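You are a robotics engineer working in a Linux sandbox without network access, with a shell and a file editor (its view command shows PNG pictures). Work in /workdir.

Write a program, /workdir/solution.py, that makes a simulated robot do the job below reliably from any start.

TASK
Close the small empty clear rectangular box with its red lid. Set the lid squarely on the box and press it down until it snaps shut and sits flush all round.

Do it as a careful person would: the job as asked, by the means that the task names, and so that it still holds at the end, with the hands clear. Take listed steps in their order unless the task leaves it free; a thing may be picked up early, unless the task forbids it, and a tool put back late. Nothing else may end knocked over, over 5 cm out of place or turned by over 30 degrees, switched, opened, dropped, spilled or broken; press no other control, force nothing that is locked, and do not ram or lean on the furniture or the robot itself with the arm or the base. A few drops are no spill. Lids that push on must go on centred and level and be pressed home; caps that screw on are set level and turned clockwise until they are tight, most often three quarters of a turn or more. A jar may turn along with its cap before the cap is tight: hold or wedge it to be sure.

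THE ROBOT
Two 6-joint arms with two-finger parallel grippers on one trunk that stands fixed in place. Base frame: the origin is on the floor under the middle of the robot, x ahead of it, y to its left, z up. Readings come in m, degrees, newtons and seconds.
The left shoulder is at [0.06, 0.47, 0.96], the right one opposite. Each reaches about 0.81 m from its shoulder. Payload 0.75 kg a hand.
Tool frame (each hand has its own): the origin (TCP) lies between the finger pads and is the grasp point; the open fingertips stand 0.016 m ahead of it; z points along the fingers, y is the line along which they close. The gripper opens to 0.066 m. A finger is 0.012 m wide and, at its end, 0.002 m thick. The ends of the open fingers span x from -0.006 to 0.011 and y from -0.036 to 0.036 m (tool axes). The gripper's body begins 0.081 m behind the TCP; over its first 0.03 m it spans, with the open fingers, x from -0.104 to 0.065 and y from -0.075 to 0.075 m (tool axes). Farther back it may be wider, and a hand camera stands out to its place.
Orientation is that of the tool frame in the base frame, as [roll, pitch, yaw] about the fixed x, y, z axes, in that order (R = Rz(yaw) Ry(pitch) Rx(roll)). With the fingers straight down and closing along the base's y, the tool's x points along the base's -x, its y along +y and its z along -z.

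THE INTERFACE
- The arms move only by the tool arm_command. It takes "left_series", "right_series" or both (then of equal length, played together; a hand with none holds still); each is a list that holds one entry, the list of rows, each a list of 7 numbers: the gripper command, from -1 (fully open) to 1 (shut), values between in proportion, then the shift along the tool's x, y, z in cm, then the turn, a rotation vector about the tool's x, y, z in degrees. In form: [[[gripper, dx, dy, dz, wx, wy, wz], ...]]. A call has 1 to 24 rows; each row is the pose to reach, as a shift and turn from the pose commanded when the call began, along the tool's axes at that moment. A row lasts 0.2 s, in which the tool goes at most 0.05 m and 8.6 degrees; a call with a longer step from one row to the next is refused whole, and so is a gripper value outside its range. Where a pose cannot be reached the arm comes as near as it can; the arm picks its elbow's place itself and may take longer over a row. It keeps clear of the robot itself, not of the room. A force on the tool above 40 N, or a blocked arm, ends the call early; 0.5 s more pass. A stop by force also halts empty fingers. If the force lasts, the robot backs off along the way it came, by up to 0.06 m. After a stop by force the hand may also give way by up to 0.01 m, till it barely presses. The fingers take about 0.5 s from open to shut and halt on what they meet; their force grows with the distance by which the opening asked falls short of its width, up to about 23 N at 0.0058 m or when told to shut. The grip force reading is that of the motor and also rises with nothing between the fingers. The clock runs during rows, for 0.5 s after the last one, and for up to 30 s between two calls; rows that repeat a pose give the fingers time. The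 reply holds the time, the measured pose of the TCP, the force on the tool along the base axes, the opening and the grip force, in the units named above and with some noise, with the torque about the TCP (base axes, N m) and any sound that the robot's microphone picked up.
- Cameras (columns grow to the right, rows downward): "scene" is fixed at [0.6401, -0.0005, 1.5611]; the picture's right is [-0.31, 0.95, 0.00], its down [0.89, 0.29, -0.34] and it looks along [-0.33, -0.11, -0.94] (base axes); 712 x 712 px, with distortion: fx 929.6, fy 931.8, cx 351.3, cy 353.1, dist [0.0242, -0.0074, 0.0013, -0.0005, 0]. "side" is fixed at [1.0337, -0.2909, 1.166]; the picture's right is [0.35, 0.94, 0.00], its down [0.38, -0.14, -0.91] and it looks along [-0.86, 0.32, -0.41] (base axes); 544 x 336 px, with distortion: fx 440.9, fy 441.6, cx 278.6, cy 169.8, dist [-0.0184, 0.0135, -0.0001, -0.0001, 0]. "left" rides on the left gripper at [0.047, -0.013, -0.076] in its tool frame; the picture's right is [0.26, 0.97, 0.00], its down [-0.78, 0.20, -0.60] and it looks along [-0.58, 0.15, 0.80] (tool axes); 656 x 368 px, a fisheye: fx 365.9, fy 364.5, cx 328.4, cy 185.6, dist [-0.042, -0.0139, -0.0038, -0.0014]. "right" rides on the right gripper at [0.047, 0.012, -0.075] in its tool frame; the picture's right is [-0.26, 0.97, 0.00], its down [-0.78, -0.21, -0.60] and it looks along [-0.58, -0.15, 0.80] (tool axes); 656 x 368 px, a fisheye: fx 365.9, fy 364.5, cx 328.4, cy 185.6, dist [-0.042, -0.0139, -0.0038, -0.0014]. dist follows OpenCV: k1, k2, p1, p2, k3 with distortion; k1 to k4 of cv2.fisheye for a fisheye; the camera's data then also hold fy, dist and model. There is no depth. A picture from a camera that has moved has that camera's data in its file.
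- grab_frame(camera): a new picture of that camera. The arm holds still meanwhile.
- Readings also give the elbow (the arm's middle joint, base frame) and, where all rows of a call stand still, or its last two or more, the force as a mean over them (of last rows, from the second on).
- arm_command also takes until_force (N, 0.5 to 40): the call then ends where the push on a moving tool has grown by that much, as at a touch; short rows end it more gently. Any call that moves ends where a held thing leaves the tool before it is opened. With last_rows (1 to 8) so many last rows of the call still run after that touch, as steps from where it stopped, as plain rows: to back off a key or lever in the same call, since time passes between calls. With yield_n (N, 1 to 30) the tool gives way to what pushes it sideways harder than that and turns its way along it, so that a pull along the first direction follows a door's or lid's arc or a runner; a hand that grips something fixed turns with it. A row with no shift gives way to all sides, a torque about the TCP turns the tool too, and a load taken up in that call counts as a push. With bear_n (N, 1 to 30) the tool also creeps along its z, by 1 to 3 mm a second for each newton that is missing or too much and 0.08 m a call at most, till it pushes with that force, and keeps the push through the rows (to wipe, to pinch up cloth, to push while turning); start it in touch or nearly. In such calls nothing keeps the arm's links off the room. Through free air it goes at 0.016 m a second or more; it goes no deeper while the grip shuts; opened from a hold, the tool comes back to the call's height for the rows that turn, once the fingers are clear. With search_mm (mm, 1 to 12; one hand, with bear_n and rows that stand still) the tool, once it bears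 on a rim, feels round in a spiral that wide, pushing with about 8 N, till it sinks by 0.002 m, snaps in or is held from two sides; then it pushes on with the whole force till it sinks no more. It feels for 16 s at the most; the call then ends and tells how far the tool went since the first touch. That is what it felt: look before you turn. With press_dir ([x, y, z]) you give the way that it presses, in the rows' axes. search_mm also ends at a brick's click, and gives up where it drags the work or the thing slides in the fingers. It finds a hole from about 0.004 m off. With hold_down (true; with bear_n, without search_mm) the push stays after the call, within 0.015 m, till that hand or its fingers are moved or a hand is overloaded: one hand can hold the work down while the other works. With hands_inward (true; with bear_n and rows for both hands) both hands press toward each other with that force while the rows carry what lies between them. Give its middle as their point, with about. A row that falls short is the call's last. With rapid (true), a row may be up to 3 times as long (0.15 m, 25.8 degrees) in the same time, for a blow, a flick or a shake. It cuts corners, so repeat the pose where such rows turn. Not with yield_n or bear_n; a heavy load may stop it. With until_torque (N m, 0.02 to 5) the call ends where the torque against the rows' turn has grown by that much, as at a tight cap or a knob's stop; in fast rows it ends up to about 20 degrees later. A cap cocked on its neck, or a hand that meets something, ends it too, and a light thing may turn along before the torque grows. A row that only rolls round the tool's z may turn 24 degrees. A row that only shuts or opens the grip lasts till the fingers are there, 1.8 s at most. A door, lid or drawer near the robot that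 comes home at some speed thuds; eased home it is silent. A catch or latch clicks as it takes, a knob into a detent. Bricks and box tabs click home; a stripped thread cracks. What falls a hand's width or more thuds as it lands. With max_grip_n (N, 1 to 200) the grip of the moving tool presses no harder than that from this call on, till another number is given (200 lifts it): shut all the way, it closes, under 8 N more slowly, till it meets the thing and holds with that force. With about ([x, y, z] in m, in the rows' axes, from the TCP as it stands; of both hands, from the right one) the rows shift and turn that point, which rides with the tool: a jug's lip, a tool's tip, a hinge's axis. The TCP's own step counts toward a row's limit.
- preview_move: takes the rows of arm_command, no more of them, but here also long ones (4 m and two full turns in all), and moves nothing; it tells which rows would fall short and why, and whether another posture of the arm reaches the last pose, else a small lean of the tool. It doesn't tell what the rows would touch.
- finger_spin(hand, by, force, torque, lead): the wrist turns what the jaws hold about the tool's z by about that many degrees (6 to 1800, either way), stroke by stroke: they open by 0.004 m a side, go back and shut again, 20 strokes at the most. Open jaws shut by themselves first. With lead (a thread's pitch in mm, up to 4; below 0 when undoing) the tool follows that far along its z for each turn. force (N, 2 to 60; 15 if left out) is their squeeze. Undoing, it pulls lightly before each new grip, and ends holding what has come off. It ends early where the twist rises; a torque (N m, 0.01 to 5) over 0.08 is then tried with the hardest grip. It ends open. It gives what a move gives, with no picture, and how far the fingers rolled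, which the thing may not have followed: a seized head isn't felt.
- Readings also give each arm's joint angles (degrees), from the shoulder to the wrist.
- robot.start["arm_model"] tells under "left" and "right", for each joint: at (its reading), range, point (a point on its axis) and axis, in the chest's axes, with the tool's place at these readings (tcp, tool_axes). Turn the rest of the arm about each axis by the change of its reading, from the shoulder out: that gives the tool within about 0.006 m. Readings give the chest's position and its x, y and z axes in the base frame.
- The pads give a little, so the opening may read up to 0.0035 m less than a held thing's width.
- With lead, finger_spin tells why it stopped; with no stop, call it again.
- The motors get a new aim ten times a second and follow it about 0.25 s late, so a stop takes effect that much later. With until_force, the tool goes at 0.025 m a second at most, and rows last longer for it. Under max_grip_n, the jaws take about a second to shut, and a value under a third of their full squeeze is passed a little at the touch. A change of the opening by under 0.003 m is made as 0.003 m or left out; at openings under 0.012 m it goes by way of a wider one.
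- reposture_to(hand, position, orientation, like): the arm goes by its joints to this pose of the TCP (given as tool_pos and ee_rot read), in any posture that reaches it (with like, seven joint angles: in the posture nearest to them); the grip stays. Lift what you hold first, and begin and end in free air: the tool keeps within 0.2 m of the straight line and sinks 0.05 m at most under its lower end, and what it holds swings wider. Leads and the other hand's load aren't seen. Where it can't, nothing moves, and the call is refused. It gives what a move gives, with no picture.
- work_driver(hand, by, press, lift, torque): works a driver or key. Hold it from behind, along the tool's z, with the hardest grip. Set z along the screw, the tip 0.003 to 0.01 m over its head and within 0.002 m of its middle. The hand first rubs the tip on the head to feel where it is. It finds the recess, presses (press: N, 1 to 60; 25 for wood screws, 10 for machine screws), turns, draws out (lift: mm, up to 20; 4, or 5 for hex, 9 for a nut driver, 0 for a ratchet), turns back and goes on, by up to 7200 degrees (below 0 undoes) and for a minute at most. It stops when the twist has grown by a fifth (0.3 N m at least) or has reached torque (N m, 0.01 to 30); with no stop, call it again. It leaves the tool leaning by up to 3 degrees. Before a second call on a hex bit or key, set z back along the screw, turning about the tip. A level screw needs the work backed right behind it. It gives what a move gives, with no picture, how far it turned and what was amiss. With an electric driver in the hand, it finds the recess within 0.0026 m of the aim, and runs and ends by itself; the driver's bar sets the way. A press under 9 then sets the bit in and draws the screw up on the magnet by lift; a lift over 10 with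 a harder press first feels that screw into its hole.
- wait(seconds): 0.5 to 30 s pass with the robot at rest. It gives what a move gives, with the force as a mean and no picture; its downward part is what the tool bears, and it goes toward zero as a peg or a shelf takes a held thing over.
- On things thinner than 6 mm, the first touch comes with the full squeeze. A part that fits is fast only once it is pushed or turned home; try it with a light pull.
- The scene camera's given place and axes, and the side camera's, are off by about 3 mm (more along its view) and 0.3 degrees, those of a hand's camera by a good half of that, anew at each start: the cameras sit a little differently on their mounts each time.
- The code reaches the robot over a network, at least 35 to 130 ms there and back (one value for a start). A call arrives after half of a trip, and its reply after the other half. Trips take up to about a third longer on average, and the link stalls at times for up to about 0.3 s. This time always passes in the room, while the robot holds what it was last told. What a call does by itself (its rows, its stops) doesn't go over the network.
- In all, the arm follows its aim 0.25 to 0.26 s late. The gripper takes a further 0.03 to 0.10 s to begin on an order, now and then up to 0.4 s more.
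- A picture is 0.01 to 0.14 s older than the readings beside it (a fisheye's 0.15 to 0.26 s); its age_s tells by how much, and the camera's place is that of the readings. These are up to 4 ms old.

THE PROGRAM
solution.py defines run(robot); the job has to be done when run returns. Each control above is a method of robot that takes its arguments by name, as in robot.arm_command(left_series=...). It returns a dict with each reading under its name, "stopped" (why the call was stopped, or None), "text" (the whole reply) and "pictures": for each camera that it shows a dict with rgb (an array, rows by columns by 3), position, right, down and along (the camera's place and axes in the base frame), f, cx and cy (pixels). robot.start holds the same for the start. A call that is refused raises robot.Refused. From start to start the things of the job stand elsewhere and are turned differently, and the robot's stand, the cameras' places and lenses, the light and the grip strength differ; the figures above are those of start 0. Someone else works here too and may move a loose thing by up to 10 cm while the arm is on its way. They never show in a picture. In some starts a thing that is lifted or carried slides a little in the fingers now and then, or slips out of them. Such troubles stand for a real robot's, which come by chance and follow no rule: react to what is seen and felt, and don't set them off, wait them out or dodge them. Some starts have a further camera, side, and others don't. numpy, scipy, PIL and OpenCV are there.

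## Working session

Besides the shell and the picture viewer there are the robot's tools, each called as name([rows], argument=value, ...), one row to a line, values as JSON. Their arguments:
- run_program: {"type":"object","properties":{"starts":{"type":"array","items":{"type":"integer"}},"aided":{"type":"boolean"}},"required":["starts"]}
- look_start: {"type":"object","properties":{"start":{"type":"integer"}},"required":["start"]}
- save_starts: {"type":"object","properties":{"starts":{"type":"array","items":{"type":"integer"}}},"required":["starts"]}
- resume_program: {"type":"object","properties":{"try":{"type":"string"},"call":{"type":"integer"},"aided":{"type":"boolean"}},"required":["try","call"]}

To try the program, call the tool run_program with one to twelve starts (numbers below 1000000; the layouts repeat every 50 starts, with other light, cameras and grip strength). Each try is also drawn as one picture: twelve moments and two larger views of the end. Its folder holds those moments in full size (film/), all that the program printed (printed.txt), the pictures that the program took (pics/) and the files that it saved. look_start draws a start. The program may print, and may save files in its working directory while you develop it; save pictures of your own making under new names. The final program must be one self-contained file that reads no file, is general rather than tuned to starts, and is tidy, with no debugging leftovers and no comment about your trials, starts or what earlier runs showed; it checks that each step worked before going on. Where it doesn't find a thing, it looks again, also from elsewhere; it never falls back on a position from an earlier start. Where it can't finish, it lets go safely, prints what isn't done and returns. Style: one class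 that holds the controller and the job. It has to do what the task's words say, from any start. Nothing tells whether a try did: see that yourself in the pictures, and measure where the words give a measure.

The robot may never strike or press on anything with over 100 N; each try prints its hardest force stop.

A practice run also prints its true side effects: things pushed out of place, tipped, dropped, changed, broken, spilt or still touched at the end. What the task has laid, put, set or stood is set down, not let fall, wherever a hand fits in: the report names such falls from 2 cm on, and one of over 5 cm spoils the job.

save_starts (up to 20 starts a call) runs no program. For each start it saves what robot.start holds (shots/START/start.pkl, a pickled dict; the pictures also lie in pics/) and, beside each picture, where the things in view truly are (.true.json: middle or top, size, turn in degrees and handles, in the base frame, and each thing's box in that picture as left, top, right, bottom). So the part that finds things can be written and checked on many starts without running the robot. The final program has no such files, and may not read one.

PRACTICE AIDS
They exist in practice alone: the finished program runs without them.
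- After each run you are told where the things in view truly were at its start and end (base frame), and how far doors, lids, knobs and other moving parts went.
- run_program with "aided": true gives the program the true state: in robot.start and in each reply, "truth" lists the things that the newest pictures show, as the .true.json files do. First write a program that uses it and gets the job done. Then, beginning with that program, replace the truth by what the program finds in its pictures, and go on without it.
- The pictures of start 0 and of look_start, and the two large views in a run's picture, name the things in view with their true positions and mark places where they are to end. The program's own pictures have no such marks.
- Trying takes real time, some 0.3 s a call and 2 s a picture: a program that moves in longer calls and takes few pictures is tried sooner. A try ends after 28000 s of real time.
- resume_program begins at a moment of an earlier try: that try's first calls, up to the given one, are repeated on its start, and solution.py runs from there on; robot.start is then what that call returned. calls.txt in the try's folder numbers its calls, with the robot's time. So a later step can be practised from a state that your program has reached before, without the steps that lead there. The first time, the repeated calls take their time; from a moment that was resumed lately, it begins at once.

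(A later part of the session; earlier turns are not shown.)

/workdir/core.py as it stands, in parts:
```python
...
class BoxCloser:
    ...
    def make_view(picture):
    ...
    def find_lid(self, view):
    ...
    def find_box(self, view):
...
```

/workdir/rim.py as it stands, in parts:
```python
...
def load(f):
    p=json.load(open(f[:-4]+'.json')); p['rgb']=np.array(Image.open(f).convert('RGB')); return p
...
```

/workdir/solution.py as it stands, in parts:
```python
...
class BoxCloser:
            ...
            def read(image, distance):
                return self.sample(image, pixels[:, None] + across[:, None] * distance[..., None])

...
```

```bash
cd /workdir && cmp solution.py final_b.py; cat mode.txt; diff core.py final_b.py; for r in 591 1007; do echo "--- $r"; grep -vE '^\s*$' runs/074_start$r/printed.txt | grep -E '==|Trouble|!!|plan|CHECK' | cut -c1-170; done; grep -vE '^\s*$' runs/074_start1007/printed.txt | grep -B12 -A1 -E '!! .*row 16' | cut -c1-260
```

```text
normal
105d104
<         self.way_in = np.zeros(3)  # The direction in which a hand has come to the box unhindered.
665,666c664
<             untried = not self.lies_flat(lid) and lid[:3, 0] @ self.way_in < 0
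<             cost = self.strain(arm, tools) + self.pitch_cost(pitch) + np.sum(np.maximum(excess, 0) ** 2) + 5 * untried
---
>             cost = self.strain(arm, tools) + self.pitch_cost(pitch) + np.sum(np.maximum(excess, 0) ** 2)
970c968
<         self.placed, self.box_stayed, self.way_in = True, False, seat[:3, 0]
---
>         self.placed, self.box_stayed = True, False
998c996
<         self.travel(arm, pose((*(-0.18 * tool[:2, 2] - 0.05 * unit(tool[:2, 2])), 0.09)) @ tool)
---
>         self.travel(arm, pose((*(-0.178 * tool[:2, 2]), 0.07)) @ tool)
--- 591
== survey call 0 t 0.0
== pick call 3 t 6.5
  plan inf 1.6 s
== pull_box call 3 t 6.5
  CHECK [38.1 71.3  0. ] False  box [0.627, 0.17, 0.75] -134.0 t0 lid [0.53, -0.177, 0.738] -135.0 t0
Trouble: the rim was not seen below the hand
== recover call 9 t 21.5
== survey call 9 t 21.5
== pick call 10 t 21.5
  plan inf 1.2 s
== pull_box call 10 t 21.5
  CHECK [-95.4 -90.3   0. ] False  box [0.531, 0.079, 0.75] -130.0 t0 lid [0.53, -0.177, 0.738] -135.0 t0
== survey call 25 t 57.0
== pick call 26 t 57.0
  plan 2.2 right [ 0.53   -0.1776  0.7287] rpy [ 0.   0.  44.9] 22 0.1 s
== take call 26 t 57.0 right [ 0.53   -0.1776  0.7287] rpy [ 0.   0.  44.9] 22 0.0 0.003
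== deliver call 43 t 82.4 right
== put call 44 t 82.4 right [0.5306 0.0801 0.7745] rpy [ 0.   0.  49.4]
== carry call 44 t 82.4 right [0.5264 0.0753 0.8452] rpy [ -0.  -10.   49.4]
== let_go call 62 t 110.3 right
== survey call 64 t 114.2
== press call 67 t 120.5
   !! 76 heard: snap
== survey call 80 t 148.4
--- 1007
== survey call 0 t 0.0
== pick call 3 t 6.2
  plan 8.5 right [ 0.3529 -0.1039  0.7237] rpy [   0.     0.  -179.6] 10 0.4 s
== take call 3 t 6.2 right [ 0.3529 -0.1039  0.7237] rpy [   0.     0.  -179.6] 10 0.0 0.003
== deliver call 22 t 38.0 right
== put call 23 t 38.0 right [0.346  0.1072 0.7698] rpy [ 0.   0.  74.4]
== carry call 23 t 38.0 right [0.3477 0.1134 0.8406] rpy [ -0.  -10.   74.4]
   !! 24 stopped in row 6 (right hand): the held thing left the tool; the commanded pose is now the measured one
Trouble: the right arm was stopped: stopped in row 6 (right hand): the held thing left the tool; the commanded pose is now the measured one
== recover call 24 t 40.3
== let_go call 24 t 40.3 right
== survey call 29 t 54.0
== pick call 30 t 54.0
  plan 8.0 right [ 0.348  -0.1021  0.7278] rpy [   0.     0.  -179.5] 10 0.7 s
== take call 30 t 54.0 right [ 0.348  -0.1021  0.7278] rpy [   0.     0.  -179.5] 10 0.0 0.003
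== deliver call 46 t 81.0 right
== put call 47 t 81.0 right [0.346  0.1073 0.7698] rpy [ 0.   0.  74.2]
== carry call 47 t 81.0 right [0.3482 0.115  0.8406] rpy [ -0.  -10.   74.2]
   !! 50 stopped in row 16 (right hand): the held thing left the tool; the commanded pose is now the measured one
Trouble: the right arm was stopped: stopped in row 16 (right hand): the held thing left the tool; the commanded pose is now the measured one
== recover call 50 t 87.9
== let_go call 50 t 87.9 right
== survey call 55 t 99.9
== pick call 56 t 99.9
  plan 4.6 left [ 0.3658 -0.0237  0.7278] rpy [ 0.   0.  -7.8] 14 0.1 s
== take call 56 t 99.9 left [ 0.3658 -0.0237  0.7278] rpy [ 0.   0.  -7.8] 14 0.0 0.003
== deliver call 74 t 127.0 left
== put call 75 t 127.0 left [0.3449 0.1068 0.7698] rpy [   0.     0.  -105.6]
== carry call 75 t 127.0 left [0.344  0.1035 0.8406] rpy [   0.   -10.  -105.6]
== let_go call 94 t 159.8 left
== survey call 96 t 163.6
== press call 99 t 169.9
   !! 107 heard: snap
== survey call 108 t 186.4
  [45] lid right share 0.68 [ 0.3453 -0.1015  0.7262] rpy [ -0.7   0.7 179.9] d [ 1.2  1.1 -0.8  0.7 -0.3 -0.6]  box [0.346, 0.11, 0.75] -106.0 t0 lid [0.343, -0.099, 0.738] -180.0 t0
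  held: tip front [-81.8   0.3  -5.7] rot [  0.7 -10.4   0.5] gap 0.049
    46 r err [-0.9 -1.  -0.7  0.   0.1  0. ] q [  42.   55.   61.    7.   73. -141.] F [14.4, 12.5, -9.2] gap 0.049 lag [-0.14  0.08 -1.49  1.2  -0.13 -0.13] 
== deliver call 46 t 81.0 right
  [47] lid right share 0.71 [ 0.3436 -0.1018  0.7398] rpy [  -0.3    0.4 -180. ] d [-0.8  0.8 -0.8 -0.4  0.2  0.1]  box [0.346, 0.11, 0.75] -106.0 t0 lid [0.342, -0.1, 0.753] -180.0 t0
  held: tip front [-82.7   1.2  -4.7] rot [  0.3 -10.2   0.4] gap 0.049
== put call 47 t 81.0 right [0.346  0.1073 0.7698] rpy [ 0.   0.  74.2]
== carry call 47 t 81.0 right [0.3482 0.115  0.8406] rpy [ -0.  -10.   74.2]
    48 r err [-2.1 -1.9 -6.1 -0.6  0.3  0.1] q [  40.   55.   47.   12.   96. -142.] F [-18.9, -15.2, 0.0] gap 0.049 lag [-0.14  0.08 -1.49  1.2  -0.13 -0.13]  box [0.346, 0.11, 0.75] -106.0 t0 lid [0.337, -0.104, 0.839] -180.0 t6
  [49] lid right share 0.39 [ 0.3377 -0.1076  0.8318] rpy [   1.8  -10.4 -178.9] d [-2.1 -2.3 -2.1 -1.2  0.1  1.2]  box [0.346, 0.11, 0.75] -106.0 t0 lid [0.337, -0.104, 0.839] -180.0 t6
  [49] lid right share 0.71 [ 0.3412 -0.1079  0.8288] rpy [   1.7   -4.5 -178.7] d [ 1.4 -2.6 -5.1 -1.  -5.8  1.3]  box [0.346, 0.11, 0.75] -106.0 t0 lid [0.337, -0.104, 0.839] -180.0 t6
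  held: tip front [-80.   0.  -8.] rot [ -1.  -16.   -0.5] gap 0.049
   !! 50 stopped in row 16 (right hand): the held thing left the tool; the commanded pose is now the measured one
    50 r err [ 1.1  0.7  0.6  0.  -0.3  0.3] q [  38.   48.   62.   25.   79. -114.] F [-0.2, -0.1, 0.7] gap 0.0 lag [-0.14  0.08 -1.49  1.2  -0.13 -0.13]  box [0.346, 0.11, 0.75] -106.0 t0 lid [0.363, -0.021, 0.738] 172.0 t0
```

```bash
cd /workdir && cp core.py final_c.py && cp core.py solution.py
```

```text
(no output)
```

run_program(starts=[1112,1113,1114,1115,1116,1117,1118,1119,1120,1121,1122,1123])

```text
start 1112: the program ran to its end; ended at 100 s after 57 calls; force stops 0; side effects: none; picture: runs/075_start1112/film.png
truly, at the start (base frame, m): sample box middle [0.371, 0.052, 0.75], turned -78.0 degrees; lid middle [0.53, -0.106, 0.738], turned -135.0 degrees; storage box middle [0.494, 0.486, 0.788], turned -129.0 degrees; kitchen scale middle [0.75, 0.092, 0.729], turned -45.0 degrees
truly, at the end (base frame, m): sample box middle [0.37, 0.063, 0.75], turned -76.0 degrees; storage box middle [0.494, 0.486, 0.788], turned -129.0 degrees
truly, parts that move: kitchen scale tare button slides from 0 (shut) to 2 (open) mm: -0 at the start, -0 to -0 on the way, -0 at the end
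The box is shut.

start 1113: the program ran to its end; ended at 95 s after 57 calls; force stops 0; side effects: none; picture: runs/075_start1113/film.png
truly, at the start (base frame, m): sample box middle [0.395, 0.042, 0.75], turned -139.0 degrees; lid middle [0.53, -0.106, 0.738], turned -135.0 degrees; storage box middle [0.494, 0.486, 0.788], turned -129.0 degrees; kitchen scale middle [0.75, 0.092, 0.729], turned -45.0 degrees; kitchen scale tare button middle [0.728, -0.008, 0.739], slid to -0.0 (shut 0.0, open 0.002)
truly, at the end (base frame, m): sample box middle [0.404, 0.05, 0.75], turned -138.0 degrees; storage box middle [0.494, 0.486, 0.788], turned -129.0 degrees
truly, parts that move: kitchen scale tare button slides from 0 (shut) to 2 (open) mm: -0 at the start, -0 to -0 on the way, -0 at the end
The box is shut.

start 1114: the program ran to its end; ended at 217 s after 120 calls; force stops 0; side effects: sample box was pushed out of place; picture: runs/075_start1114/film.png
truly, at the start (base frame, m): sample box middle [0.336, 0.082, 0.75], turned -13.0 degrees; lid middle [0.35, -0.1, 0.738], turned 180.0 degrees; kitchen scale tare button middle [0.559, -0.17, 0.739], slid to -0.0 (shut 0.0, open 0.002); sanding block middle [0.6, -0.265, 0.735], turned -178.0 degrees; rubber stamp middle [0.575, -0.345, 0.759], turned 180.0 degrees
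truly, at the end (base frame, m): sample box middle [0.358, 0.025, 0.75], turned -20.0 degrees; rubber stamp middle [0.575, -0.345, 0.759], turned 180.0 degrees; ink pad middle [0.605, -0.445, 0.728], turned -90.0 degrees; sanding block middle [0.6, -0.265, 0.735], turned -178.0 degrees
truly, parts that move: kitchen scale tare button slides from 0 (shut) to 2 (open) mm: -0 at the start, -0 to -0 on the way, -0 at the end
The box is shut.

start 1115: the program ran to its end; ended at 149 s after 93 calls; force stops 0; side effects: none; picture: runs/075_start1115/film.png
truly, at the start (base frame, m): sample box middle [0.419, 0.07, 0.75], turned 152.0 degrees; lid middle [0.53, -0.177, 0.738], turned -135.0 degrees; storage box middle [0.494, 0.416, 0.788], turned -129.0 degrees
truly, at the end (base frame, m): sample box middle [0.437, 0.068, 0.75], turned 153.0 degrees; storage box middle [0.494, 0.416, 0.788], turned -129.0 degrees; plastic dish middle [0.399, 0.724, 0.739], turned -135.0 degrees
truly, parts that move: black cord lock plunger slides from 0 (shut) to 3 (open) mm: -0 at the start, -0 to -0 on the way, -0 at the end; kitchen scale tare button slides from 0 (shut) to 2 (open) mm: -0 at the start, -0 to -0 on the way, -0 at the end
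The box is shut.

start 1116: the program ran to its end; ended at 99 s after 60 calls; force stops 0; side effects: none; picture: runs/075_start1116/film.png
truly, at the start (base frame, m): sample box middle [0.485, -0.038, 0.75], turned 59.0 degrees; lid middle [0.53, -0.177, 0.738], turned -135.0 degrees
truly, at the end (base frame, m): sample box middle [0.488, -0.025, 0.75], turned 60.0 degrees; storage box middle [0.494, 0.416, 0.788], turned -129.0 degrees; cord lock middle [0.45, 0.697, 0.73], turned -53.0 degrees; plastic dish middle [0.399, 0.724, 0.739], turned -135.0 degrees; burred cord lock middle [0.423, 0.72, 0.73], turned -87.0 degrees; cord lock middle [0.456, 0.712, 0.73], turned -173.0 degrees; cord lock without plunger middle [0.399, 0.741, 0.73], turned -95.0 degrees; cord lock middle [0.36, 0.75, 0.73], turned -125.0 degrees; cord lock middle [0.456, 0.728, 0.73], turned 5.0 degrees; cord lock middle [0.383, 0.755, 0.73], turned 15.0 degrees; cord lock middle [0.453, 0.745, 0.73], turned -145.0 degrees; cord lock middle [0.422, 0.756, 0.73], turned -165.0 degrees; burred cord lock middle [0.444, 0.76, 0.73], turned -105.0 degrees; cord lock middle [0.397, 0.781, 0.73], turned 65.0 degrees
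truly, parts that move: kitchen scale tare button slides from 0 (shut) to 2 (open) mm: -0 at the start, -0 to -0 on the way, -0 at the end
The box is shut.

start 1117: the program ran to its end; ended at 142 s after 86 calls; force stops 0; side effects: none; picture: runs/075_start1117/film.png
truly, at the start (base frame, m): sample box middle [0.37, 0.093, 0.75], turned 126.0 degrees; lid middle [0.53, -0.177, 0.738], turned -135.0 degrees; storage box middle [0.494, 0.416, 0.788], turned -129.0 degrees; kitchen scale tare button middle [0.728, -0.078, 0.739], slid to -0.0 (shut 0.0, open 0.002)
truly, at the end (base frame, m): sample box middle [0.376, 0.084, 0.75], turned 127.0 degrees; storage box middle [0.494, 0.416, 0.788], turned -129.0 degrees; plastic dish middle [0.399, 0.724, 0.739], turned -135.0 degrees; lid middle [0.376, 0.084, 0.779], turned -53.0 degrees
truly, parts that move: kitchen scale tare button slides from 0 (shut) to 2 (open) mm: -0 at the start, -0 to -0 on the way, -0 at the end; black cord lock plunger slides from 0 (shut) to 3 (open) mm: -0 at the start, -0 to -0 on the way, -0 at the end
The box is shut.

start 1118: the program ran to its end; ended at 148 s after 86 calls; force stops 0; side effects: none; picture: runs/075_start1118/film.png
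truly, at the start (base frame, m): sample box middle [0.397, 0.093, 0.75], turned 150.0 degrees; storage box middle [0.458, 0.451, 0.788], turned -129.0 degrees; lid middle [0.495, -0.141, 0.738], turned -135.0 degrees; kitchen scale middle [0.714, 0.057, 0.729], turned -45.0 degrees; kitchen scale tare button middle [0.692, -0.043, 0.739], slid to -0.0 (shut 0.0, open 0.002)
truly, at the end (base frame, m): sample box middle [0.404, 0.083, 0.75], turned 149.0 degrees; storage box middle [0.458, 0.451, 0.788], turned -129.0 degrees; plastic dish middle [0.364, 0.759, 0.739], turned -135.0 degrees; lid middle [0.404, 0.083, 0.779], turned -31.0 degrees
truly, parts that move: kitchen scale tare button slides from 0 (shut) to 2 (open) mm: -0 at the start, -0 to -0 on the way, -0 at the end; burred cord lock plunger slides from 0 (shut) to 3 (open) mm: -0 at the start, -0 to -0 on the way, -0 at the end; black cord lock plunger slides from 0 (shut) to 3 (open) mm: -0 at the start, -0 to -0 on the way, -0 at the end
The box is shut.

start 1119: the program ran to its end; ended at 149 s after 88 calls; force stops 0; side effects: none; picture: runs/075_start1119/film.png
truly, at the start (base frame, m): sample box middle [0.465, 0.116, 0.75], turned 150.0 degrees; lid middle [0.566, -0.141, 0.738], turned -135.0 degrees; kitchen scale tare button middle [0.763, -0.043, 0.739], slid to -0.0 (shut 0.0, open 0.002); storage box middle [0.529, 0.451, 0.788], turned -129.0 degrees
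truly, at the end (base frame, m): sample box middle [0.48, 0.11, 0.75], turned 151.0 degrees; storage box middle [0.529, 0.451, 0.788], turned -129.0 degrees; plastic dish middle [0.435, 0.759, 0.739], turned -135.0 degrees; lid middle [0.48, 0.11, 0.779], turned -29.0 degrees
truly, parts that move: kitchen scale tare button slides from 0 (shut) to 2 (open) mm: -0 at the start, -0 to -0 on the way, -0 at the end
The box is shut.

start 1120: the program ran to its end; ended at 218 s after 130 calls; force stops 0; side effects: none; picture: runs/075_start1120/film.png
truly, at the start (base frame, m): sample box middle [0.39, 0.107, 0.75], turned 179.0 degrees; storage box middle [0.493, 0.416, 0.788], turned -129.0 degrees; lid middle [0.53, -0.177, 0.738], turned -135.0 degrees
truly, at the end (base frame, m): sample box middle [0.402, 0.107, 0.75], turned 180.0 degrees; storage box middle [0.493, 0.416, 0.788], turned -129.0 degrees; plastic dish middle [0.399, 0.724, 0.739], turned -135.0 degrees; lid middle [0.402, 0.107, 0.779], turned -1.0 degrees
truly, parts that move: black cord lock plunger slides from 0 (shut) to 3 (open) mm: -0 at the start, -0 to -0 on the way, -0 at the end; kitchen scale tare button slides from 0 (shut) to 2 (open) mm: -0 at the start, -0 to -0 on the way, -0 at the end
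Trouble: the right arm was stopped: stopped in row 10 (right hand): the held thing left the tool; the commanded pose is now the measured one
Trouble: the rim was not seen below the lid
The box is shut.

start 1121: the program ran to its end; ended at 91 s after 53 calls; force stops 0; side effects: none; picture: runs/075_start1121/film.png
truly, at the start (base frame, m): sample box middle [0.386, -0.031, 0.75], turned -58.0 degrees; lid middle [0.53, -0.177, 0.738], turned -135.0 degrees; storage box middle [0.494, 0.416, 0.788], turned -129.0 degrees
truly, at the end (base frame, m): sample box middle [0.378, -0.021, 0.75], turned -58.0 degrees; storage box middle [0.494, 0.416, 0.788], turned -129.0 degrees; cord lock middle [0.45, 0.697, 0.73], turned -53.0 degrees; plastic dish middle [0.399, 0.724, 0.739], turned -135.0 degrees; burred cord lock middle [0.423, 0.72, 0.73], turned -87.0 degrees; cord lock without plunger middle [0.399, 0.741, 0.73], turned -95.0 degrees; cord lock middle [0.36, 0.75, 0.73], turned -125.0 degrees; cord lock middle [0.456, 0.728, 0.73], turned 5.0 degrees; cord lock middle [0.383, 0.755, 0.73], turned 15.0 degrees; cord lock middle [0.422, 0.756, 0.73], turned -165.0 degrees; burred cord lock middle [0.444, 0.76, 0.73], turned -105.0 degrees; cord lock middle [0.397, 0.781, 0.73], turned 65.0 degrees
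truly, parts that move: kitchen scale tare button slides from 0 (shut) to 2 (open) mm: -0 at the start, -0 to -0 on the way, -0 at the end
The box is shut.

start 1122: the program ran to its end; ended at 133 s after 82 calls; force stops 0; side effects: none; picture: runs/075_start1122/film.png
truly, at the start (base frame, m): sample box middle [0.415, 0.105, 0.75], turned 164.0 degrees; lid middle [0.53, -0.106, 0.738], turned -135.0 degrees; storage box middle [0.493, 0.487, 0.788], turned -129.0 degrees
truly, at the end (base frame, m): sample box middle [0.426, 0.104, 0.75], turned 166.0 degrees; storage box middle [0.493, 0.487, 0.788], turned -129.0 degrees; lid middle [0.426, 0.104, 0.779], turned -15.0 degrees
truly, parts that move: kitchen scale tare button slides from 0 (shut) to 2 (open) mm: -0 at the start, -0 to -0 on the way, -0 at the end
The box is shut.

start 1123: the program ran to its end; ended at 102 s after 63 calls; force stops 0; side effects: none; picture: runs/075_start1123/film.png
truly, at the start (base frame, m): sample box middle [0.525, 0.013, 0.75], turned 43.0 degrees; lid middle [0.53, -0.177, 0.738], turned -135.0 degrees; storage box middle [0.493, 0.416, 0.788], turned -129.0 degrees
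truly, at the end (base frame, m): sample box middle [0.533, 0.021, 0.75], turned 44.0 degrees; storage box middle [0.493, 0.416, 0.788], turned -129.0 degrees
truly, parts that move: kitchen scale tare button slides from 0 (shut) to 2 (open) mm: -0 at the start, -0 to -0 on the way, -0 at the end
The box is shut.
```

View /workdir/runs/075_start1114/film.png

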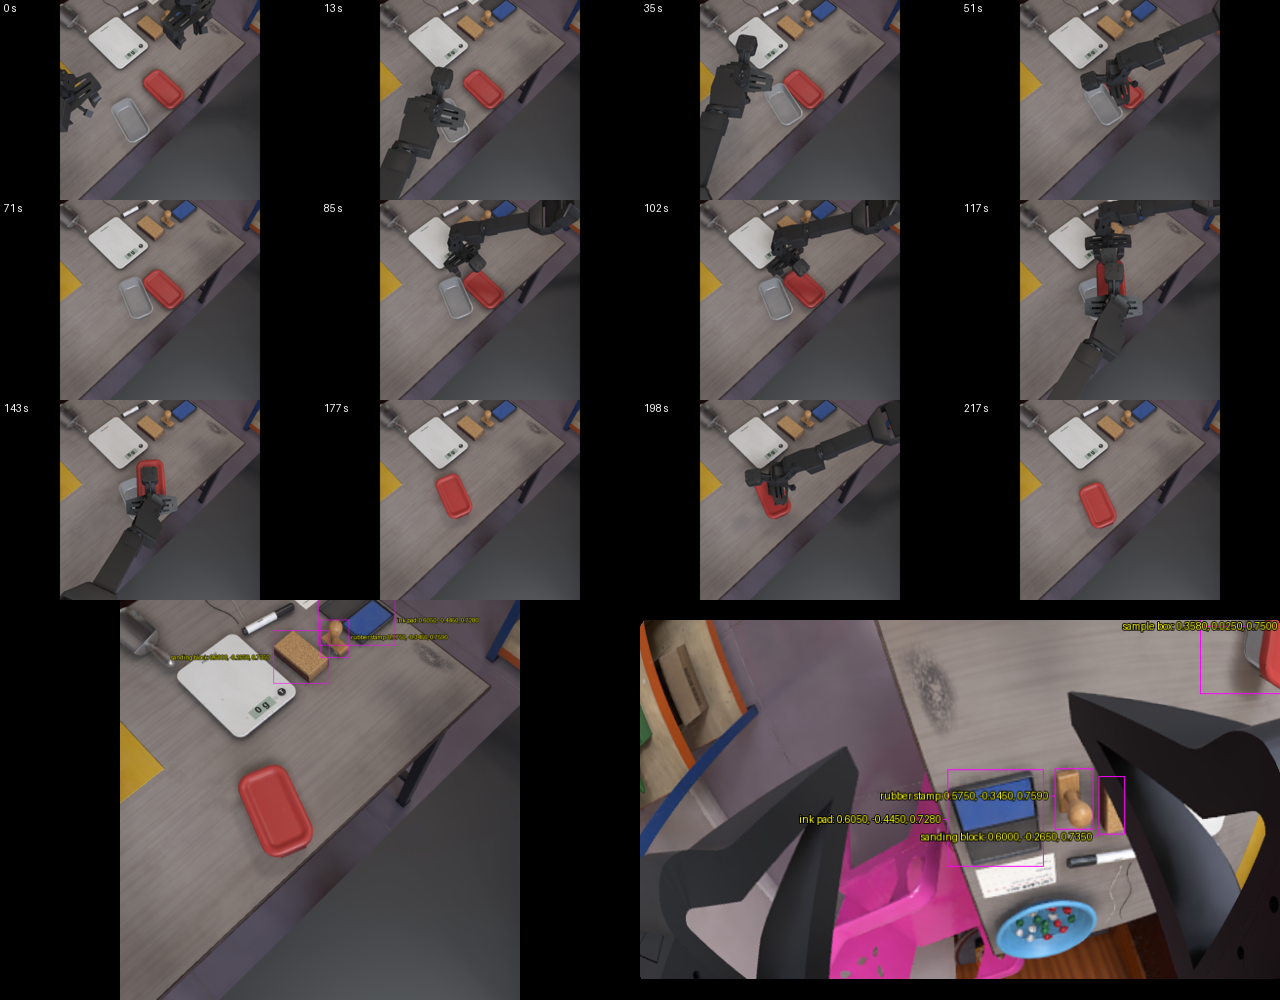

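```bash
cd /workdir && cat > t50.py <<'EOF'
import pickle,json,glob,sys
from core import *
np.set_printoptions(precision=3,suppress=True,linewidth=200)
st=pickle.load(open('shots/41/start.pkl','rb')); b=BoxCloser(SimpleNamespace(start=st)); b.table=0.72
for p in sorted(glob.glob(sys.argv[1]+'/pics/*scene.png')):
    d=json.load(open(p[:-3]+'json')); d['rgb']=cv2.imread(p)[...,::-1]
    v=b.make_view(d); l=b.find_lid(v); x=b.find_box(v)
    f=lambda T: None if T is None else (T[:3,3],round(float(np.degrees(np.arctan2(T[1,0],T[0,0])))))
    print(p.split('/')[-1],'lid',f(l),'box',f(x))
EOF
python t50.py runs/075_start1114; awk '{printf "%s:%s%s ",$1,$2,substr($4,1,1)}' runs/075_start1114/calls.txt
```

```text
000_scene.png lid (array([ 0.354, -0.103,  0.729]), 0) box (array([0.337, 0.081, 0.779]), 167)
004_scene.png lid (array([ 0.354, -0.103,  0.729]), 0) box (array([0.337, 0.081, 0.777]), 167)
022_scene.png lid (array([ 0.354, -0.103,  0.728]), 180) box (array([0.349, 0.006, 0.781]), 169)
023_scene.png lid (array([ 0.354, -0.103,  0.728]), 180) box (array([0.349, 0.006, 0.781]), 169)
041_scene.png lid (array([ 0.354, -0.103,  0.729]), 0) box (array([0.386, 0.009, 0.779]), 160)
042_scene.png lid (array([ 0.354, -0.103,  0.729]), 0) box (array([0.386, 0.009, 0.779]), 160)
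073_scene.png lid None box (array([0.383, 0.013, 0.782]), 160)
103_scene.png lid None box None
122_scene.png lid (array([0.399, 0.009, 0.772]), 161) box None
145_scene.png lid (array([0.362, 0.023, 0.77 ]), 161) box None
1:3.2a 2:6.0a 3:6.0g 4:13.2a 5:15.2a 6:15.2g 7:16.8a 8:16.9g 9:18.9a 10:20.8a 11:23.2a 12:27.8a 13:30.0a 14:32.6a 15:34.5a 16:38.5a 17:38.6g 18:38.9g 19:45.5a 20:47.4a 21:47.5g 22:49.0a 23:49.1g 24:51.1a 25:53.3a 26:55.5a 27:60.0a 28:62.0a 29:64.4a 30:66.3a 31:70.5a 32:70.6g 33:70.9g 34:78.3a 35:80.5a 36:82.7a 37:82.7g 38:84.7a 39:86.1a 40:86.2g 41:87.8a 42:89.4a 43:90.7a 44:90.8g 45:92.2a 46:93.6a 47:95.0a 48:96.9a 49:98.5a 50:100.3a 51:100.3g 52:102.4a 53:102.4g 54:105.8a 55:105.8g 56:110.1a 57:110.1g 58:110.3g 59:112.1a 60:116.0a 61:117.4a 62:117.5g 63:119.7a 64:119.7g 65:121.5a 66:123.1a 67:124.5a 68:125.8a 69:125.9g 70:127.3a 71:129.1a 72:130.7a 73:132.4a 74:132.5g 75:134.3a 76:136.2a 77:138.0a 78:143.4a 79:143.4g 80:145.4a 81:145.5g 82:148.1a 83:148.2g 84:148.2g 85:149.8a 86:149.8g 87:151.8a 88:151.9g 89:154.1a 90:155.5a 91:157.5a 92:159.4a 93:162.0a 94:165.0a 95:167.4a 96:169.4a 97:171.4a 98:173.6a 99:177.3a 100:177.4g 101:181.5a 102:183.1a 103:183.1g 104:186.3a 105:187.9a 106:189.3a 107:190.6a 108:192.0a 109:193.4a 110:194.7a 111:196.3a 112:197.9a 113:199.5a 114:201.1a 115:203.0a 116:208.2a 117:210.2a 118:212.2a 119:216.7a 120:216.8g 
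```

```bash
cd /workdir && cat > probe2.py <<'EOF'
def run(robot):
    seen = {}
    print("TOOL", {k: robot.start[k] for k in robot.start if k.endswith(("tool_pos", "ee_rot", "wrist_force"))})
    for reply in [robot.start] + [robot.grab_frame(camera=c) for c in ("scene", "right", "left")]:
        for t in reply.get("truth") or []:
            if t["name"] in ("lid", "sample box"):
                seen[t["name"]] = t
    for t in seen.values():
        print("PROBE", t["name"], t["centre"], "yaw", t["yaw"], "tilt", t["tilt"])
EOF
cp probe2.py solution.py
```

```text
(no output)
```

resume_program(try="075_start1114", call=9, aided=true)

```text
start 1114: the program ran to its end; ended at 19 s after 3 calls; force stops 0; side effects: none; picture: runs/076_start1114/film.png
truly, at the start (base frame, m): sample box middle [0.336, 0.082, 0.75], turned -13.0 degrees; lid middle [0.35, -0.1, 0.738], turned 180.0 degrees; kitchen scale tare button middle [0.559, -0.17, 0.739], slid to -0.0 (shut 0.0, open 0.002); sanding block middle [0.6, -0.265, 0.735], turned -178.0 degrees; rubber stamp middle [0.575, -0.345, 0.759], turned 180.0 degrees
truly, at the end (base frame, m): sample box middle [0.336, 0.082, 0.75], turned -13.0 degrees; lid middle [0.35, -0.1, 0.738], turned 180.0 degrees; rubber stamp middle [0.575, -0.345, 0.759], turned 180.0 degrees; kitchen scale tare button middle [0.559, -0.17, 0.739], slid to -0.0 (shut 0.0, open 0.002); ink pad middle [0.605, -0.445, 0.728], turned -90.0 degrees; kitchen scale middle [0.645, -0.115, 0.729], turned -90.0 degrees; sanding block middle [0.6, -0.265, 0.735], turned -178.0 degrees
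truly, parts that move: kitchen scale tare button slides from 0 (shut) to 2 (open) mm: -0 at the start, -0 to -0 on the way, -0 at the end
TOOL {'left_tool_pos': [0.3161, 0.1156, 0.8522], 'left_ee_rot': [-179.8, 9.3, 125.5], 'left_wrist_force': [-1.1, 2.8, 2.5], 'right_tool_pos': [0.3283, -0.4521, 1.0233], 'right_ee_rot': [179.1, 0.9, 179.6], 'right_wrist_force': [6.3, 1.2, -0.3]}
PROBE sample box [0.336, 0.082, 0.75] yaw -13.0 tilt 0
PROBE lid [0.35, -0.1, 0.738] yaw 180.0 tilt 0
```

resume_program(try="075_start1114", call=11, aided=true)

```text
start 1114: the program ran to its end; ended at 23 s after 3 calls; force stops 0; side effects: none; picture: runs/077_start1114/film.png
truly, at the start (base frame, m): sample box middle [0.336, 0.082, 0.75], turned -13.0 degrees; lid middle [0.35, -0.1, 0.738], turned 180.0 degrees; kitchen scale tare button middle [0.559, -0.17, 0.739], slid to -0.0 (shut 0.0, open 0.002); sanding block middle [0.6, -0.265, 0.735], turned -178.0 degrees; rubber stamp middle [0.575, -0.345, 0.759], turned 180.0 degrees
truly, at the end (base frame, m): sample box middle [0.348, 0.006, 0.75], turned -11.0 degrees; lid middle [0.35, -0.1, 0.738], turned 180.0 degrees; kitchen scale tare button middle [0.559, -0.17, 0.739], slid to -0.0 (shut 0.0, open 0.002); kitchen scale middle [0.645, -0.115, 0.729], turned -90.0 degrees; rubber stamp middle [0.575, -0.345, 0.759], turned 180.0 degrees; ink pad middle [0.605, -0.445, 0.728], turned -90.0 degrees; sanding block middle [0.6, -0.265, 0.735], turned -178.0 degrees
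truly, parts that move: kitchen scale tare button slides from 0 (shut) to 2 (open) mm: -0 at the start, -0 to -0 on the way, -0 at the end
TOOL {'left_tool_pos': [0.3443, 0.0797, 0.7726], 'left_ee_rot': [-179.8, 19.0, 130.1], 'left_wrist_force': [-5.9, 8.0, 4.5], 'right_tool_pos': [0.328, -0.4523, 1.0233], 'right_ee_rot': [179.0, 0.9, 179.6], 'right_wrist_force': [5.3, 0.8, -0.5]}
PROBE sample box [0.348, 0.006, 0.75] yaw -11.0 tilt 0
PROBE lid [0.35, -0.1, 0.738] yaw 180.0 tilt 0
```

resume_program(try="075_start1114", call=12, aided=true)

```text
start 1114: the program ran to its end; ended at 28 s after 3 calls; force stops 0; side effects: none; picture: runs/078_start1114/film.png
truly, at the start (base frame, m): sample box middle [0.336, 0.082, 0.75], turned -13.0 degrees; lid middle [0.35, -0.1, 0.738], turned 180.0 degrees; kitchen scale tare button middle [0.559, -0.17, 0.739], slid to -0.0 (shut 0.0, open 0.002); sanding block middle [0.6, -0.265, 0.735], turned -178.0 degrees; rubber stamp middle [0.575, -0.345, 0.759], turned 180.0 degrees
truly, at the end (base frame, m): sample box middle [0.348, 0.006, 0.75], turned -11.0 degrees; lid middle [0.35, -0.1, 0.738], turned 180.0 degrees; kitchen scale tare button middle [0.559, -0.17, 0.739], slid to -0.0 (shut 0.0, open 0.002); kitchen scale middle [0.645, -0.115, 0.729], turned -90.0 degrees; sanding block middle [0.6, -0.265, 0.735], turned -178.0 degrees; rubber stamp middle [0.575, -0.345, 0.759], turned 180.0 degrees; ink pad middle [0.605, -0.445, 0.728], turned -90.0 degrees; storage box middle [0.743, 0.345, 0.788], turned -174.0 degrees
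truly, parts that move: kitchen scale tare button slides from 0 (shut) to 2 (open) mm: -0 at the start, -0 to -0 on the way, -0 at the end
TOOL {'left_tool_pos': [0.4386, 0.0568, 0.7733], 'left_ee_rot': [-179.6, 19.2, 130.0], 'left_wrist_force': [-12.2, 12.8, 3.4], 'right_tool_pos': [0.3279, -0.4523, 1.0235], 'right_ee_rot': [179.0, 1.0, 179.6], 'right_wrist_force': [4.6, 0.7, -0.7]}
PROBE sample box [0.348, 0.006, 0.75] yaw -11.0 tilt 0
PROBE lid [0.35, -0.1, 0.738] yaw 180.0 tilt 0
```

```bash
cd /workdir && cp final_c.py solution.py
```

```text
(no output)
```

```bash
cd /workdir && cp probe2.py solution.py
```

```text
(no output)
```

resume_program(try="075_start1114", call=10, aided=true)

```text
start 1114: the program ran to its end; ended at 21 s after 3 calls; force stops 0; side effects: none; picture: runs/079_start1114/film.png
truly, at the start (base frame, m): sample box middle [0.336, 0.082, 0.75], turned -13.0 degrees; lid middle [0.35, -0.1, 0.738], turned 180.0 degrees; kitchen scale tare button middle [0.559, -0.17, 0.739], slid to -0.0 (shut 0.0, open 0.002); sanding block middle [0.6, -0.265, 0.735], turned -178.0 degrees; rubber stamp middle [0.575, -0.345, 0.759], turned 180.0 degrees
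truly, at the end (base frame, m): sample box middle [0.348, 0.006, 0.75], turned -11.0 degrees; lid middle [0.35, -0.1, 0.738], turned 180.0 degrees; kitchen scale tare button middle [0.559, -0.17, 0.739], slid to -0.0 (shut 0.0, open 0.002); kitchen scale middle [0.645, -0.115, 0.729], turned -90.0 degrees; rubber stamp middle [0.575, -0.345, 0.759], turned 180.0 degrees; ink pad middle [0.605, -0.445, 0.728], turned -90.0 degrees; sanding block middle [0.6, -0.265, 0.735], turned -178.0 degrees
truly, parts that move: kitchen scale tare button slides from 0 (shut) to 2 (open) mm: -0 at the start, -0 to -0 on the way, -0 at the end
TOOL {'left_tool_pos': [0.3421, 0.0777, 0.8248], 'left_ee_rot': [-179.9, 19.2, 129.8], 'left_wrist_force': [-5.3, 10.1, 3.8], 'right_tool_pos': [0.328, -0.4523, 1.0232], 'right_ee_rot': [179.1, 0.9, 179.6], 'right_wrist_force': [5.6, 0.9, -0.4]}
PROBE sample box [0.348, 0.006, 0.75] yaw -11.0 tilt 0
PROBE lid [0.35, -0.1, 0.738] yaw 180.0 tilt 0
```

resume_program(try="075_start1114", call=33, aided=true)

```text
start 1114: the program ran to its end; ended at 71 s after 3 calls; force stops 0; side effects: sample box was pushed out of place; picture: runs/080_start1114/film.png
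truly, at the start (base frame, m): sample box middle [0.336, 0.082, 0.75], turned -13.0 degrees; lid middle [0.35, -0.1, 0.738], turned 180.0 degrees; kitchen scale tare button middle [0.559, -0.17, 0.739], slid to -0.0 (shut 0.0, open 0.002); sanding block middle [0.6, -0.265, 0.735], turned -178.0 degrees; rubber stamp middle [0.575, -0.345, 0.759], turned 180.0 degrees
truly, at the end (base frame, m): sample box middle [0.386, 0.009, 0.75], turned -20.0 degrees; rubber stamp middle [0.575, -0.345, 0.759], turned 180.0 degrees; ink pad middle [0.605, -0.445, 0.728], turned -90.0 degrees; sanding block middle [0.6, -0.265, 0.735], turned -178.0 degrees; lid middle [0.35, -0.1, 0.738], turned 180.0 degrees
truly, parts that move: kitchen scale tare button slides from 0 (shut) to 2 (open) mm: -0 at the start, -0 to -0 on the way, -0 at the end
TOOL {'left_tool_pos': [0.3272, 0.4498, 1.0223], 'left_ee_rot': [-178.6, 0.8, 179.5], 'left_wrist_force': [4.7, -0.3, -1.0], 'right_tool_pos': [0.3289, -0.4496, 1.0224], 'right_ee_rot': [178.9, 0.9, -180.0], 'right_wrist_force': [12.3, 1.8, 2.1]}
PROBE sample box [0.386, 0.009, 0.75] yaw -20.0 tilt 0
PROBE lid [0.35, -0.1, 0.738] yaw 180.0 tilt 0
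```

resume_program(try="075_start1114", call=100, aided=true)

```text
start 1114: the program ran to its end; ended at 178 s after 3 calls; force stops 0; side effects: sample box was pushed out of place; picture: runs/081_start1114/film.png
truly, at the start (base frame, m): sample box middle [0.336, 0.082, 0.75], turned -13.0 degrees; lid middle [0.35, -0.1, 0.738], turned 180.0 degrees; kitchen scale tare button middle [0.559, -0.17, 0.739], slid to -0.0 (shut 0.0, open 0.002); sanding block middle [0.6, -0.265, 0.735], turned -178.0 degrees; rubber stamp middle [0.575, -0.345, 0.759], turned 180.0 degrees
truly, at the end (base frame, m): sample box middle [0.395, 0.011, 0.75], turned -19.0 degrees; rubber stamp middle [0.575, -0.345, 0.759], turned 180.0 degrees; ink pad middle [0.605, -0.445, 0.728], turned -90.0 degrees; sanding block middle [0.6, -0.265, 0.735], turned -178.0 degrees
truly, parts that move: kitchen scale tare button slides from 0 (shut) to 2 (open) mm: -0 at the start, -0 to -0 on the way, -0 at the end
TOOL {'left_tool_pos': [0.3296, 0.4511, 1.0237], 'left_ee_rot': [-178.7, 0.9, 179.8], 'left_wrist_force': [13.8, -1.8, 2.5], 'right_tool_pos': [0.3263, -0.4535, 1.0248], 'right_ee_rot': [179.2, 1.3, 179.6], 'right_wrist_force': [3.6, 0.3, -0.9]}
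PROBE sample box [0.395, 0.011, 0.75] yaw -19.0 tilt 0
```

resume_program(try="075_start1114", call=119, aided=true)

```text
start 1114: the program ran to its end; ended at 217 s after 3 calls; force stops 0; side effects: sample box was pushed out of place; picture: runs/082_start1114/film.png
truly, at the start (base frame, m): sample box middle [0.336, 0.082, 0.75], turned -13.0 degrees; lid middle [0.35, -0.1, 0.738], turned 180.0 degrees; kitchen scale tare button middle [0.559, -0.17, 0.739], slid to -0.0 (shut 0.0, open 0.002); sanding block middle [0.6, -0.265, 0.735], turned -178.0 degrees; rubber stamp middle [0.575, -0.345, 0.759], turned 180.0 degrees
truly, at the end (base frame, m): sample box middle [0.358, 0.025, 0.75], turned -20.0 degrees; rubber stamp middle [0.575, -0.345, 0.759], turned 180.0 degrees; ink pad middle [0.605, -0.445, 0.728], turned -90.0 degrees; sanding block middle [0.6, -0.265, 0.735], turned -178.0 degrees
truly, parts that move: kitchen scale tare button slides from 0 (shut) to 2 (open) mm: -0 at the start, -0 to -0 on the way, -0 at the end
TOOL {'left_tool_pos': [0.327, 0.4514, 1.0244], 'left_ee_rot': [-178.4, 1.0, 180.0], 'left_wrist_force': [4.2, -1.1, -2.0], 'right_tool_pos': [0.3264, -0.4519, 1.0245], 'right_ee_rot': [179.4, 1.2, -180.0], 'right_wrist_force': [12.4, 2.1, 2.2]}
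PROBE sample box [0.358, 0.025, 0.75] yaw -20.0 tilt 0
```

```bash
cd /workdir && cp final_c.py solution.py
```

```text
(no output)
```

```bash
cd /workdir && cat > probe3.py <<'EOF'
def run(robot):
    robot.grab_frame(camera="scene")
EOF
cp probe3.py solution.py; for r in runs/0[3-7]*; do [ -f $r/rec.pkl ] || continue; python - $r <<'EOF'
import sys,re
import numpy as np
t=open(sys.argv[1]+'/printed.txt').read()
b=re.findall(r' box \[([-\d.]+), ([-\d.]+), 0.7\d*\] (\S+) t',t)
if b:
    p=np.array([[float(x[0]),float(x[1])] for x in b]); d=np.linalg.norm(p-p[0],axis=1)
    if d[-1]>0.045: print(sys.argv[1],'start',p[0],'end',p[-1],'end d %.0f max %.0f'%(1000*d[-1],1000*d.max()),'pulls',t.count('== pull_box'))
EOF
done
```

```text
runs/033_start364 start [0.336 0.082] end [0.403 0.015] end d 95 max 95 pulls 2
runs/033_start365 start [0.419 0.07 ] end [0.456 0.003] end d 77 max 77 pulls 0
runs/033_start372 start [0.415 0.105] end [0.475 0.015] end d 108 max 110 pulls 0
runs/036_start464 start [0.336 0.082] end [0.409 0.011] end d 102 max 102 pulls 1
runs/036_start514 start [0.336 0.082] end [0.406 0.067] end d 72 max 72 pulls 2
runs/036_start614 start [0.336 0.082] end [0.398 0.01 ] end d 95 max 127 pulls 1
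runs/037_start464 start [0.336 0.082] end [0.38  0.133] end d 67 max 88 pulls 2
runs/037_start514 start [0.336 0.082] end [0.381 0.022] end d 75 max 76 pulls 1
runs/037_start664 start [0.336 0.082] end [0.428 0.045] end d 99 max 99 pulls 1
runs/037_start714 start [0.336 0.082] end [0.403 0.013] end d 96 max 96 pulls 1
runs/065_start91 start [0.588 0.098] end [0.531 0.031] end d 88 max 100 pulls 1
runs/067_start141 start [0.588 0.098] end [0.676 0.137] end d 96 max 96 pulls 4
runs/067_start41 start [0.588 0.098] end [0.598 0.157] end d 60 max 60 pulls 3
runs/067_start91 start [0.588 0.098] end [0.652 0.173] end d 99 max 99 pulls 3
runs/068_start464 start [0.336 0.082] end [0.38 0.02] end d 76 max 78 pulls 1
runs/069_start41 start [0.588 0.098] end [0.527 0.135] end d 71 max 84 pulls 1
runs/069_start464 start [0.336 0.082] end [0.359 0.023] end d 63 max 91 pulls 2
runs/069_start541 start [0.588 0.098] end [0.525 0.155] end d 85 max 100 pulls 3
runs/069_start591 start [0.588 0.098] end [0.592 0.185] end d 87 max 89 pulls 1
runs/070_start691 start [0.588 0.098] end [0.512 0.032] end d 101 max 185 pulls 2
runs/071_start805 start [ 0.396 -0.027] end [0.472 0.043] end d 103 max 103 pulls 0
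runs/074_start591 start [0.588 0.098] end [0.616 0.147] end d 56 max 82 pulls 2
```

resume_program(try="074_start591", call=25)

```text
start 591: the program ran to its end; ended at 57 s after 1 calls; force stops 0; side effects: none; picture: runs/083_start591/film.png
truly, at the start (base frame, m): sample box middle [0.588, 0.098, 0.75], turned -134.0 degrees; lid middle [0.53, -0.177, 0.738], turned -135.0 degrees; storage box middle [0.493, 0.416, 0.788], turned -129.0 degrees
truly, at the end (base frame, m): sample box middle [0.531, 0.079, 0.75], turned -130.0 degrees; storage box middle [0.493, 0.416, 0.788], turned -129.0 degrees; cord lock middle [0.449, 0.697, 0.73], turned -53.0 degrees; plastic dish middle [0.399, 0.724, 0.739], turned -135.0 degrees; burred cord lock middle [0.423, 0.72, 0.73], turned -87.0 degrees; cord lock without plunger middle [0.398, 0.741, 0.73], turned -95.0 degrees; cord lock middle [0.36, 0.75, 0.73], turned -125.0 degrees; cord lock middle [0.456, 0.728, 0.73], turned 5.0 degrees; cord lock middle [0.383, 0.755, 0.73], turned 15.0 degrees; cord lock middle [0.453, 0.745, 0.73], turned -145.0 degrees; cord lock middle [0.422, 0.756, 0.73], turned -165.0 degrees; burred cord lock middle [0.444, 0.76, 0.73], turned -105.0 degrees; cord lock middle [0.397, 0.781, 0.73], turned 65.0 degrees; lid middle [0.53, -0.177, 0.738], turned -135.0 degrees
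truly, parts that move: kitchen scale tare button slides from 0 (shut) to 2 (open) mm: -0 at the start, -0 to -0 on the way, -0 at the end
```

resume_program(try="070_start691", call=30)

```text
start 691: the program ran to its end; ended at 61 s after 1 calls; force stops 0; side effects: sample box was pushed out of place; picture: runs/084_start691/film.png
truly, at the start (base frame, m): sample box middle [0.588, 0.098, 0.75], turned -134.0 degrees; lid middle [0.53, -0.177, 0.738], turned -135.0 degrees; storage box middle [0.493, 0.416, 0.788], turned -129.0 degrees
truly, at the end (base frame, m): sample box middle [0.448, -0.023, 0.75], turned -114.0 degrees; storage box middle [0.493, 0.416, 0.788], turned -129.0 degrees; cord lock middle [0.449, 0.697, 0.73], turned -53.0 degrees; plastic dish middle [0.399, 0.724, 0.739], turned -135.0 degrees; burred cord lock middle [0.423, 0.72, 0.73], turned -87.0 degrees; cord lock without plunger middle [0.398, 0.741, 0.73], turned -95.0 degrees; cord lock middle [0.36, 0.75, 0.73], turned -125.0 degrees; cord lock middle [0.456, 0.728, 0.73], turned 5.0 degrees; cord lock middle [0.383, 0.755, 0.73], turned 15.0 degrees; cord lock middle [0.453, 0.745, 0.73], turned -145.0 degrees; cord lock middle [0.422, 0.756, 0.73], turned -165.0 degrees; burred cord lock middle [0.444, 0.76, 0.73], turned -105.0 degrees; cord lock middle [0.397, 0.781, 0.73], turned 65.0 degrees; lid middle [0.53, -0.177, 0.738], turned -135.0 degrees
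truly, parts that move: kitchen scale tare button slides from 0 (shut) to 2 (open) mm: -0 at the start, -0 to -0 on the way, -0 at the end
```

```bash
cd /workdir && cp final_c.py solution.py
```

```text
(no output)
```

```bash
cd /workdir && cp probe3.py solution.py; for r in 069_start464 036_start514 036_start464 070_start691 049_start41; do tail -1 runs/$r/calls.txt; grep -E 'CHECK' runs/$r/printed.txt | cut -c1-100; done
```

```text
107 192.5 s grab_frame
  CHECK [  7.4 -55.4   0. ] False  box [0.343, 0.025, 0.75] -13.0 t0 lid [0.35, -0.1, 0.738] 180.0 t
  CHECK [ 36.8 -11.9   0. ] False  box [0.38, 0.013, 0.75] -10.0 t0 lid [0.35, -0.1, 0.738] 180.0 t0
47 116.7 s grab_frame
96 163.0 s grab_frame
93 165.2 s grab_frame
  CHECK [-0.1 -0.1  0. ] True  box [0.588, 0.098, 0.75] -134.0 t0 lid [0.53, -0.177, 0.738] -135.0 t
  CHECK [-138.9 -121.5    0. ] False  box [0.448, -0.023, 0.75] -114.0 t0 lid [0.53, -0.177, 0.738] 
114 194.0 s grab_frame
```

resume_program(try="069_start464", call=106)

```text
start 464: the program ran to its end; ended at 193 s after 1 calls; force stops 0; side effects: none; picture: runs/085_start464/film.png
truly, at the start (base frame, m): sample box middle [0.336, 0.082, 0.75], turned -13.0 degrees; lid middle [0.35, -0.1, 0.738], turned 180.0 degrees; kitchen scale tare button middle [0.559, -0.17, 0.739], slid to -0.0 (shut 0.0, open 0.002); sanding block middle [0.6, -0.265, 0.735], turned -178.0 degrees; kitchen scale middle [0.645, -0.115, 0.729], turned -90.0 degrees; rubber stamp middle [0.575, -0.345, 0.759], turned 180.0 degrees
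truly, at the end (base frame, m): sample box middle [0.359, 0.023, 0.75], turned -9.0 degrees; rubber stamp middle [0.575, -0.345, 0.759], turned 180.0 degrees; ink pad middle [0.605, -0.445, 0.728], turned -90.0 degrees; sanding block middle [0.6, -0.265, 0.735], turned -178.0 degrees
truly, parts that move: kitchen scale tare button slides from 0 (shut) to 2 (open) mm: -0 at the start, -0 to -0 on the way, -0 at the end
```

resume_program(try="036_start464", call=95)

```text
start 464: the program ran to its end; ended at 163 s after 1 calls; force stops 1, the hardest at 51 N; side effects: sample box was pushed out of place; picture: runs/086_start464/film.png
truly, at the start (base frame, m): sample box middle [0.336, 0.082, 0.75], turned -13.0 degrees; lid middle [0.35, -0.1, 0.738], turned 180.0 degrees; kitchen scale tare button middle [0.559, -0.17, 0.739], slid to -0.0 (shut 0.0, open 0.002); sanding block middle [0.6, -0.265, 0.735], turned -178.0 degrees; kitchen scale middle [0.645, -0.115, 0.729], turned -90.0 degrees; rubber stamp middle [0.575, -0.345, 0.759], turned 180.0 degrees
truly, at the end (base frame, m): sample box middle [0.409, 0.011, 0.75], turned -11.0 degrees; rubber stamp middle [0.575, -0.345, 0.759], turned 180.0 degrees; ink pad middle [0.605, -0.445, 0.728], turned -90.0 degrees; sanding block middle [0.6, -0.265, 0.735], turned -178.0 degrees
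truly, parts that move: kitchen scale tare button slides from 0 (shut) to 2 (open) mm: -0 at the start, -0 to -0 on the way, -0 at the end
```

resume_program(try="049_start41", call=113)

```text
start 41: the program ran to its end; ended at 194 s after 1 calls; force stops 0; side effects: none; picture: runs/087_start41/film.png
truly, at the start (base frame, m): sample box middle [0.588, 0.098, 0.75], turned -134.0 degrees; cord lock middle [0.36, 0.75, 0.73], turned -125.0 degrees; plastic dish middle [0.399, 0.724, 0.739], turned -135.0 degrees; cord lock middle [0.383, 0.755, 0.73], turned 15.0 degrees; burred cord lock middle [0.373, 0.673, 0.73], turned -50.0 degrees; cord lock without plunger middle [0.399, 0.741, 0.73], turned -95.0 degrees; cord lock middle [0.397, 0.781, 0.73], turned 65.0 degrees; burred cord lock middle [0.423, 0.72, 0.73], turned -87.0 degrees; cord lock middle [0.422, 0.756, 0.73], turned -165.0 degrees; burred cord lock middle [0.444, 0.76, 0.73], turned -105.0 degrees; cord lock middle [0.45, 0.697, 0.73], turned -53.0 degrees; cord lock middle [0.453, 0.745, 0.73], turned -145.0 degrees; cord lock middle [0.456, 0.712, 0.73], turned -173.0 degrees; cord lock middle [0.456, 0.728, 0.73], turned 5.0 degrees; lid middle [0.53, -0.177, 0.738], turned -135.0 degrees; table label middle [0.594, 0.852, 0.72], turned -106.0 degrees
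truly, at the end (base frame, m): sample box middle [0.54, 0.063, 0.75], turned -128.0 degrees; storage box middle [0.494, 0.416, 0.788], turned -129.0 degrees; burred cord lock middle [0.373, 0.673, 0.73], turned -50.0 degrees; cord lock middle [0.45, 0.697, 0.73], turned -53.0 degrees; plastic dish middle [0.399, 0.724, 0.739], turned -135.0 degrees; burred cord lock middle [0.423, 0.72, 0.73], turned -87.0 degrees; cord lock middle [0.456, 0.712, 0.73], turned -173.0 degrees; cord lock without plunger middle [0.399, 0.741, 0.73], turned -95.0 degrees; cord lock middle [0.36, 0.75, 0.73], turned -125.0 degrees; cord lock middle [0.456, 0.728, 0.73], turned 5.0 degrees; cord lock middle [0.383, 0.755, 0.73], turned 15.0 degrees; cord lock middle [0.453, 0.745, 0.73], turned -145.0 degrees; cord lock middle [0.422, 0.756, 0.73], turned -165.0 degrees; burred cord lock middle [0.444, 0.76, 0.73], turned -105.0 degrees
truly, parts that move: kitchen scale tare button slides from 0 (shut) to 2 (open) mm: -0 at the start, -0 to -0 on the way, -0 at the end
```

```bash
cd /workdir && cp final_c.py solution.py
```

```text
(no output)
```

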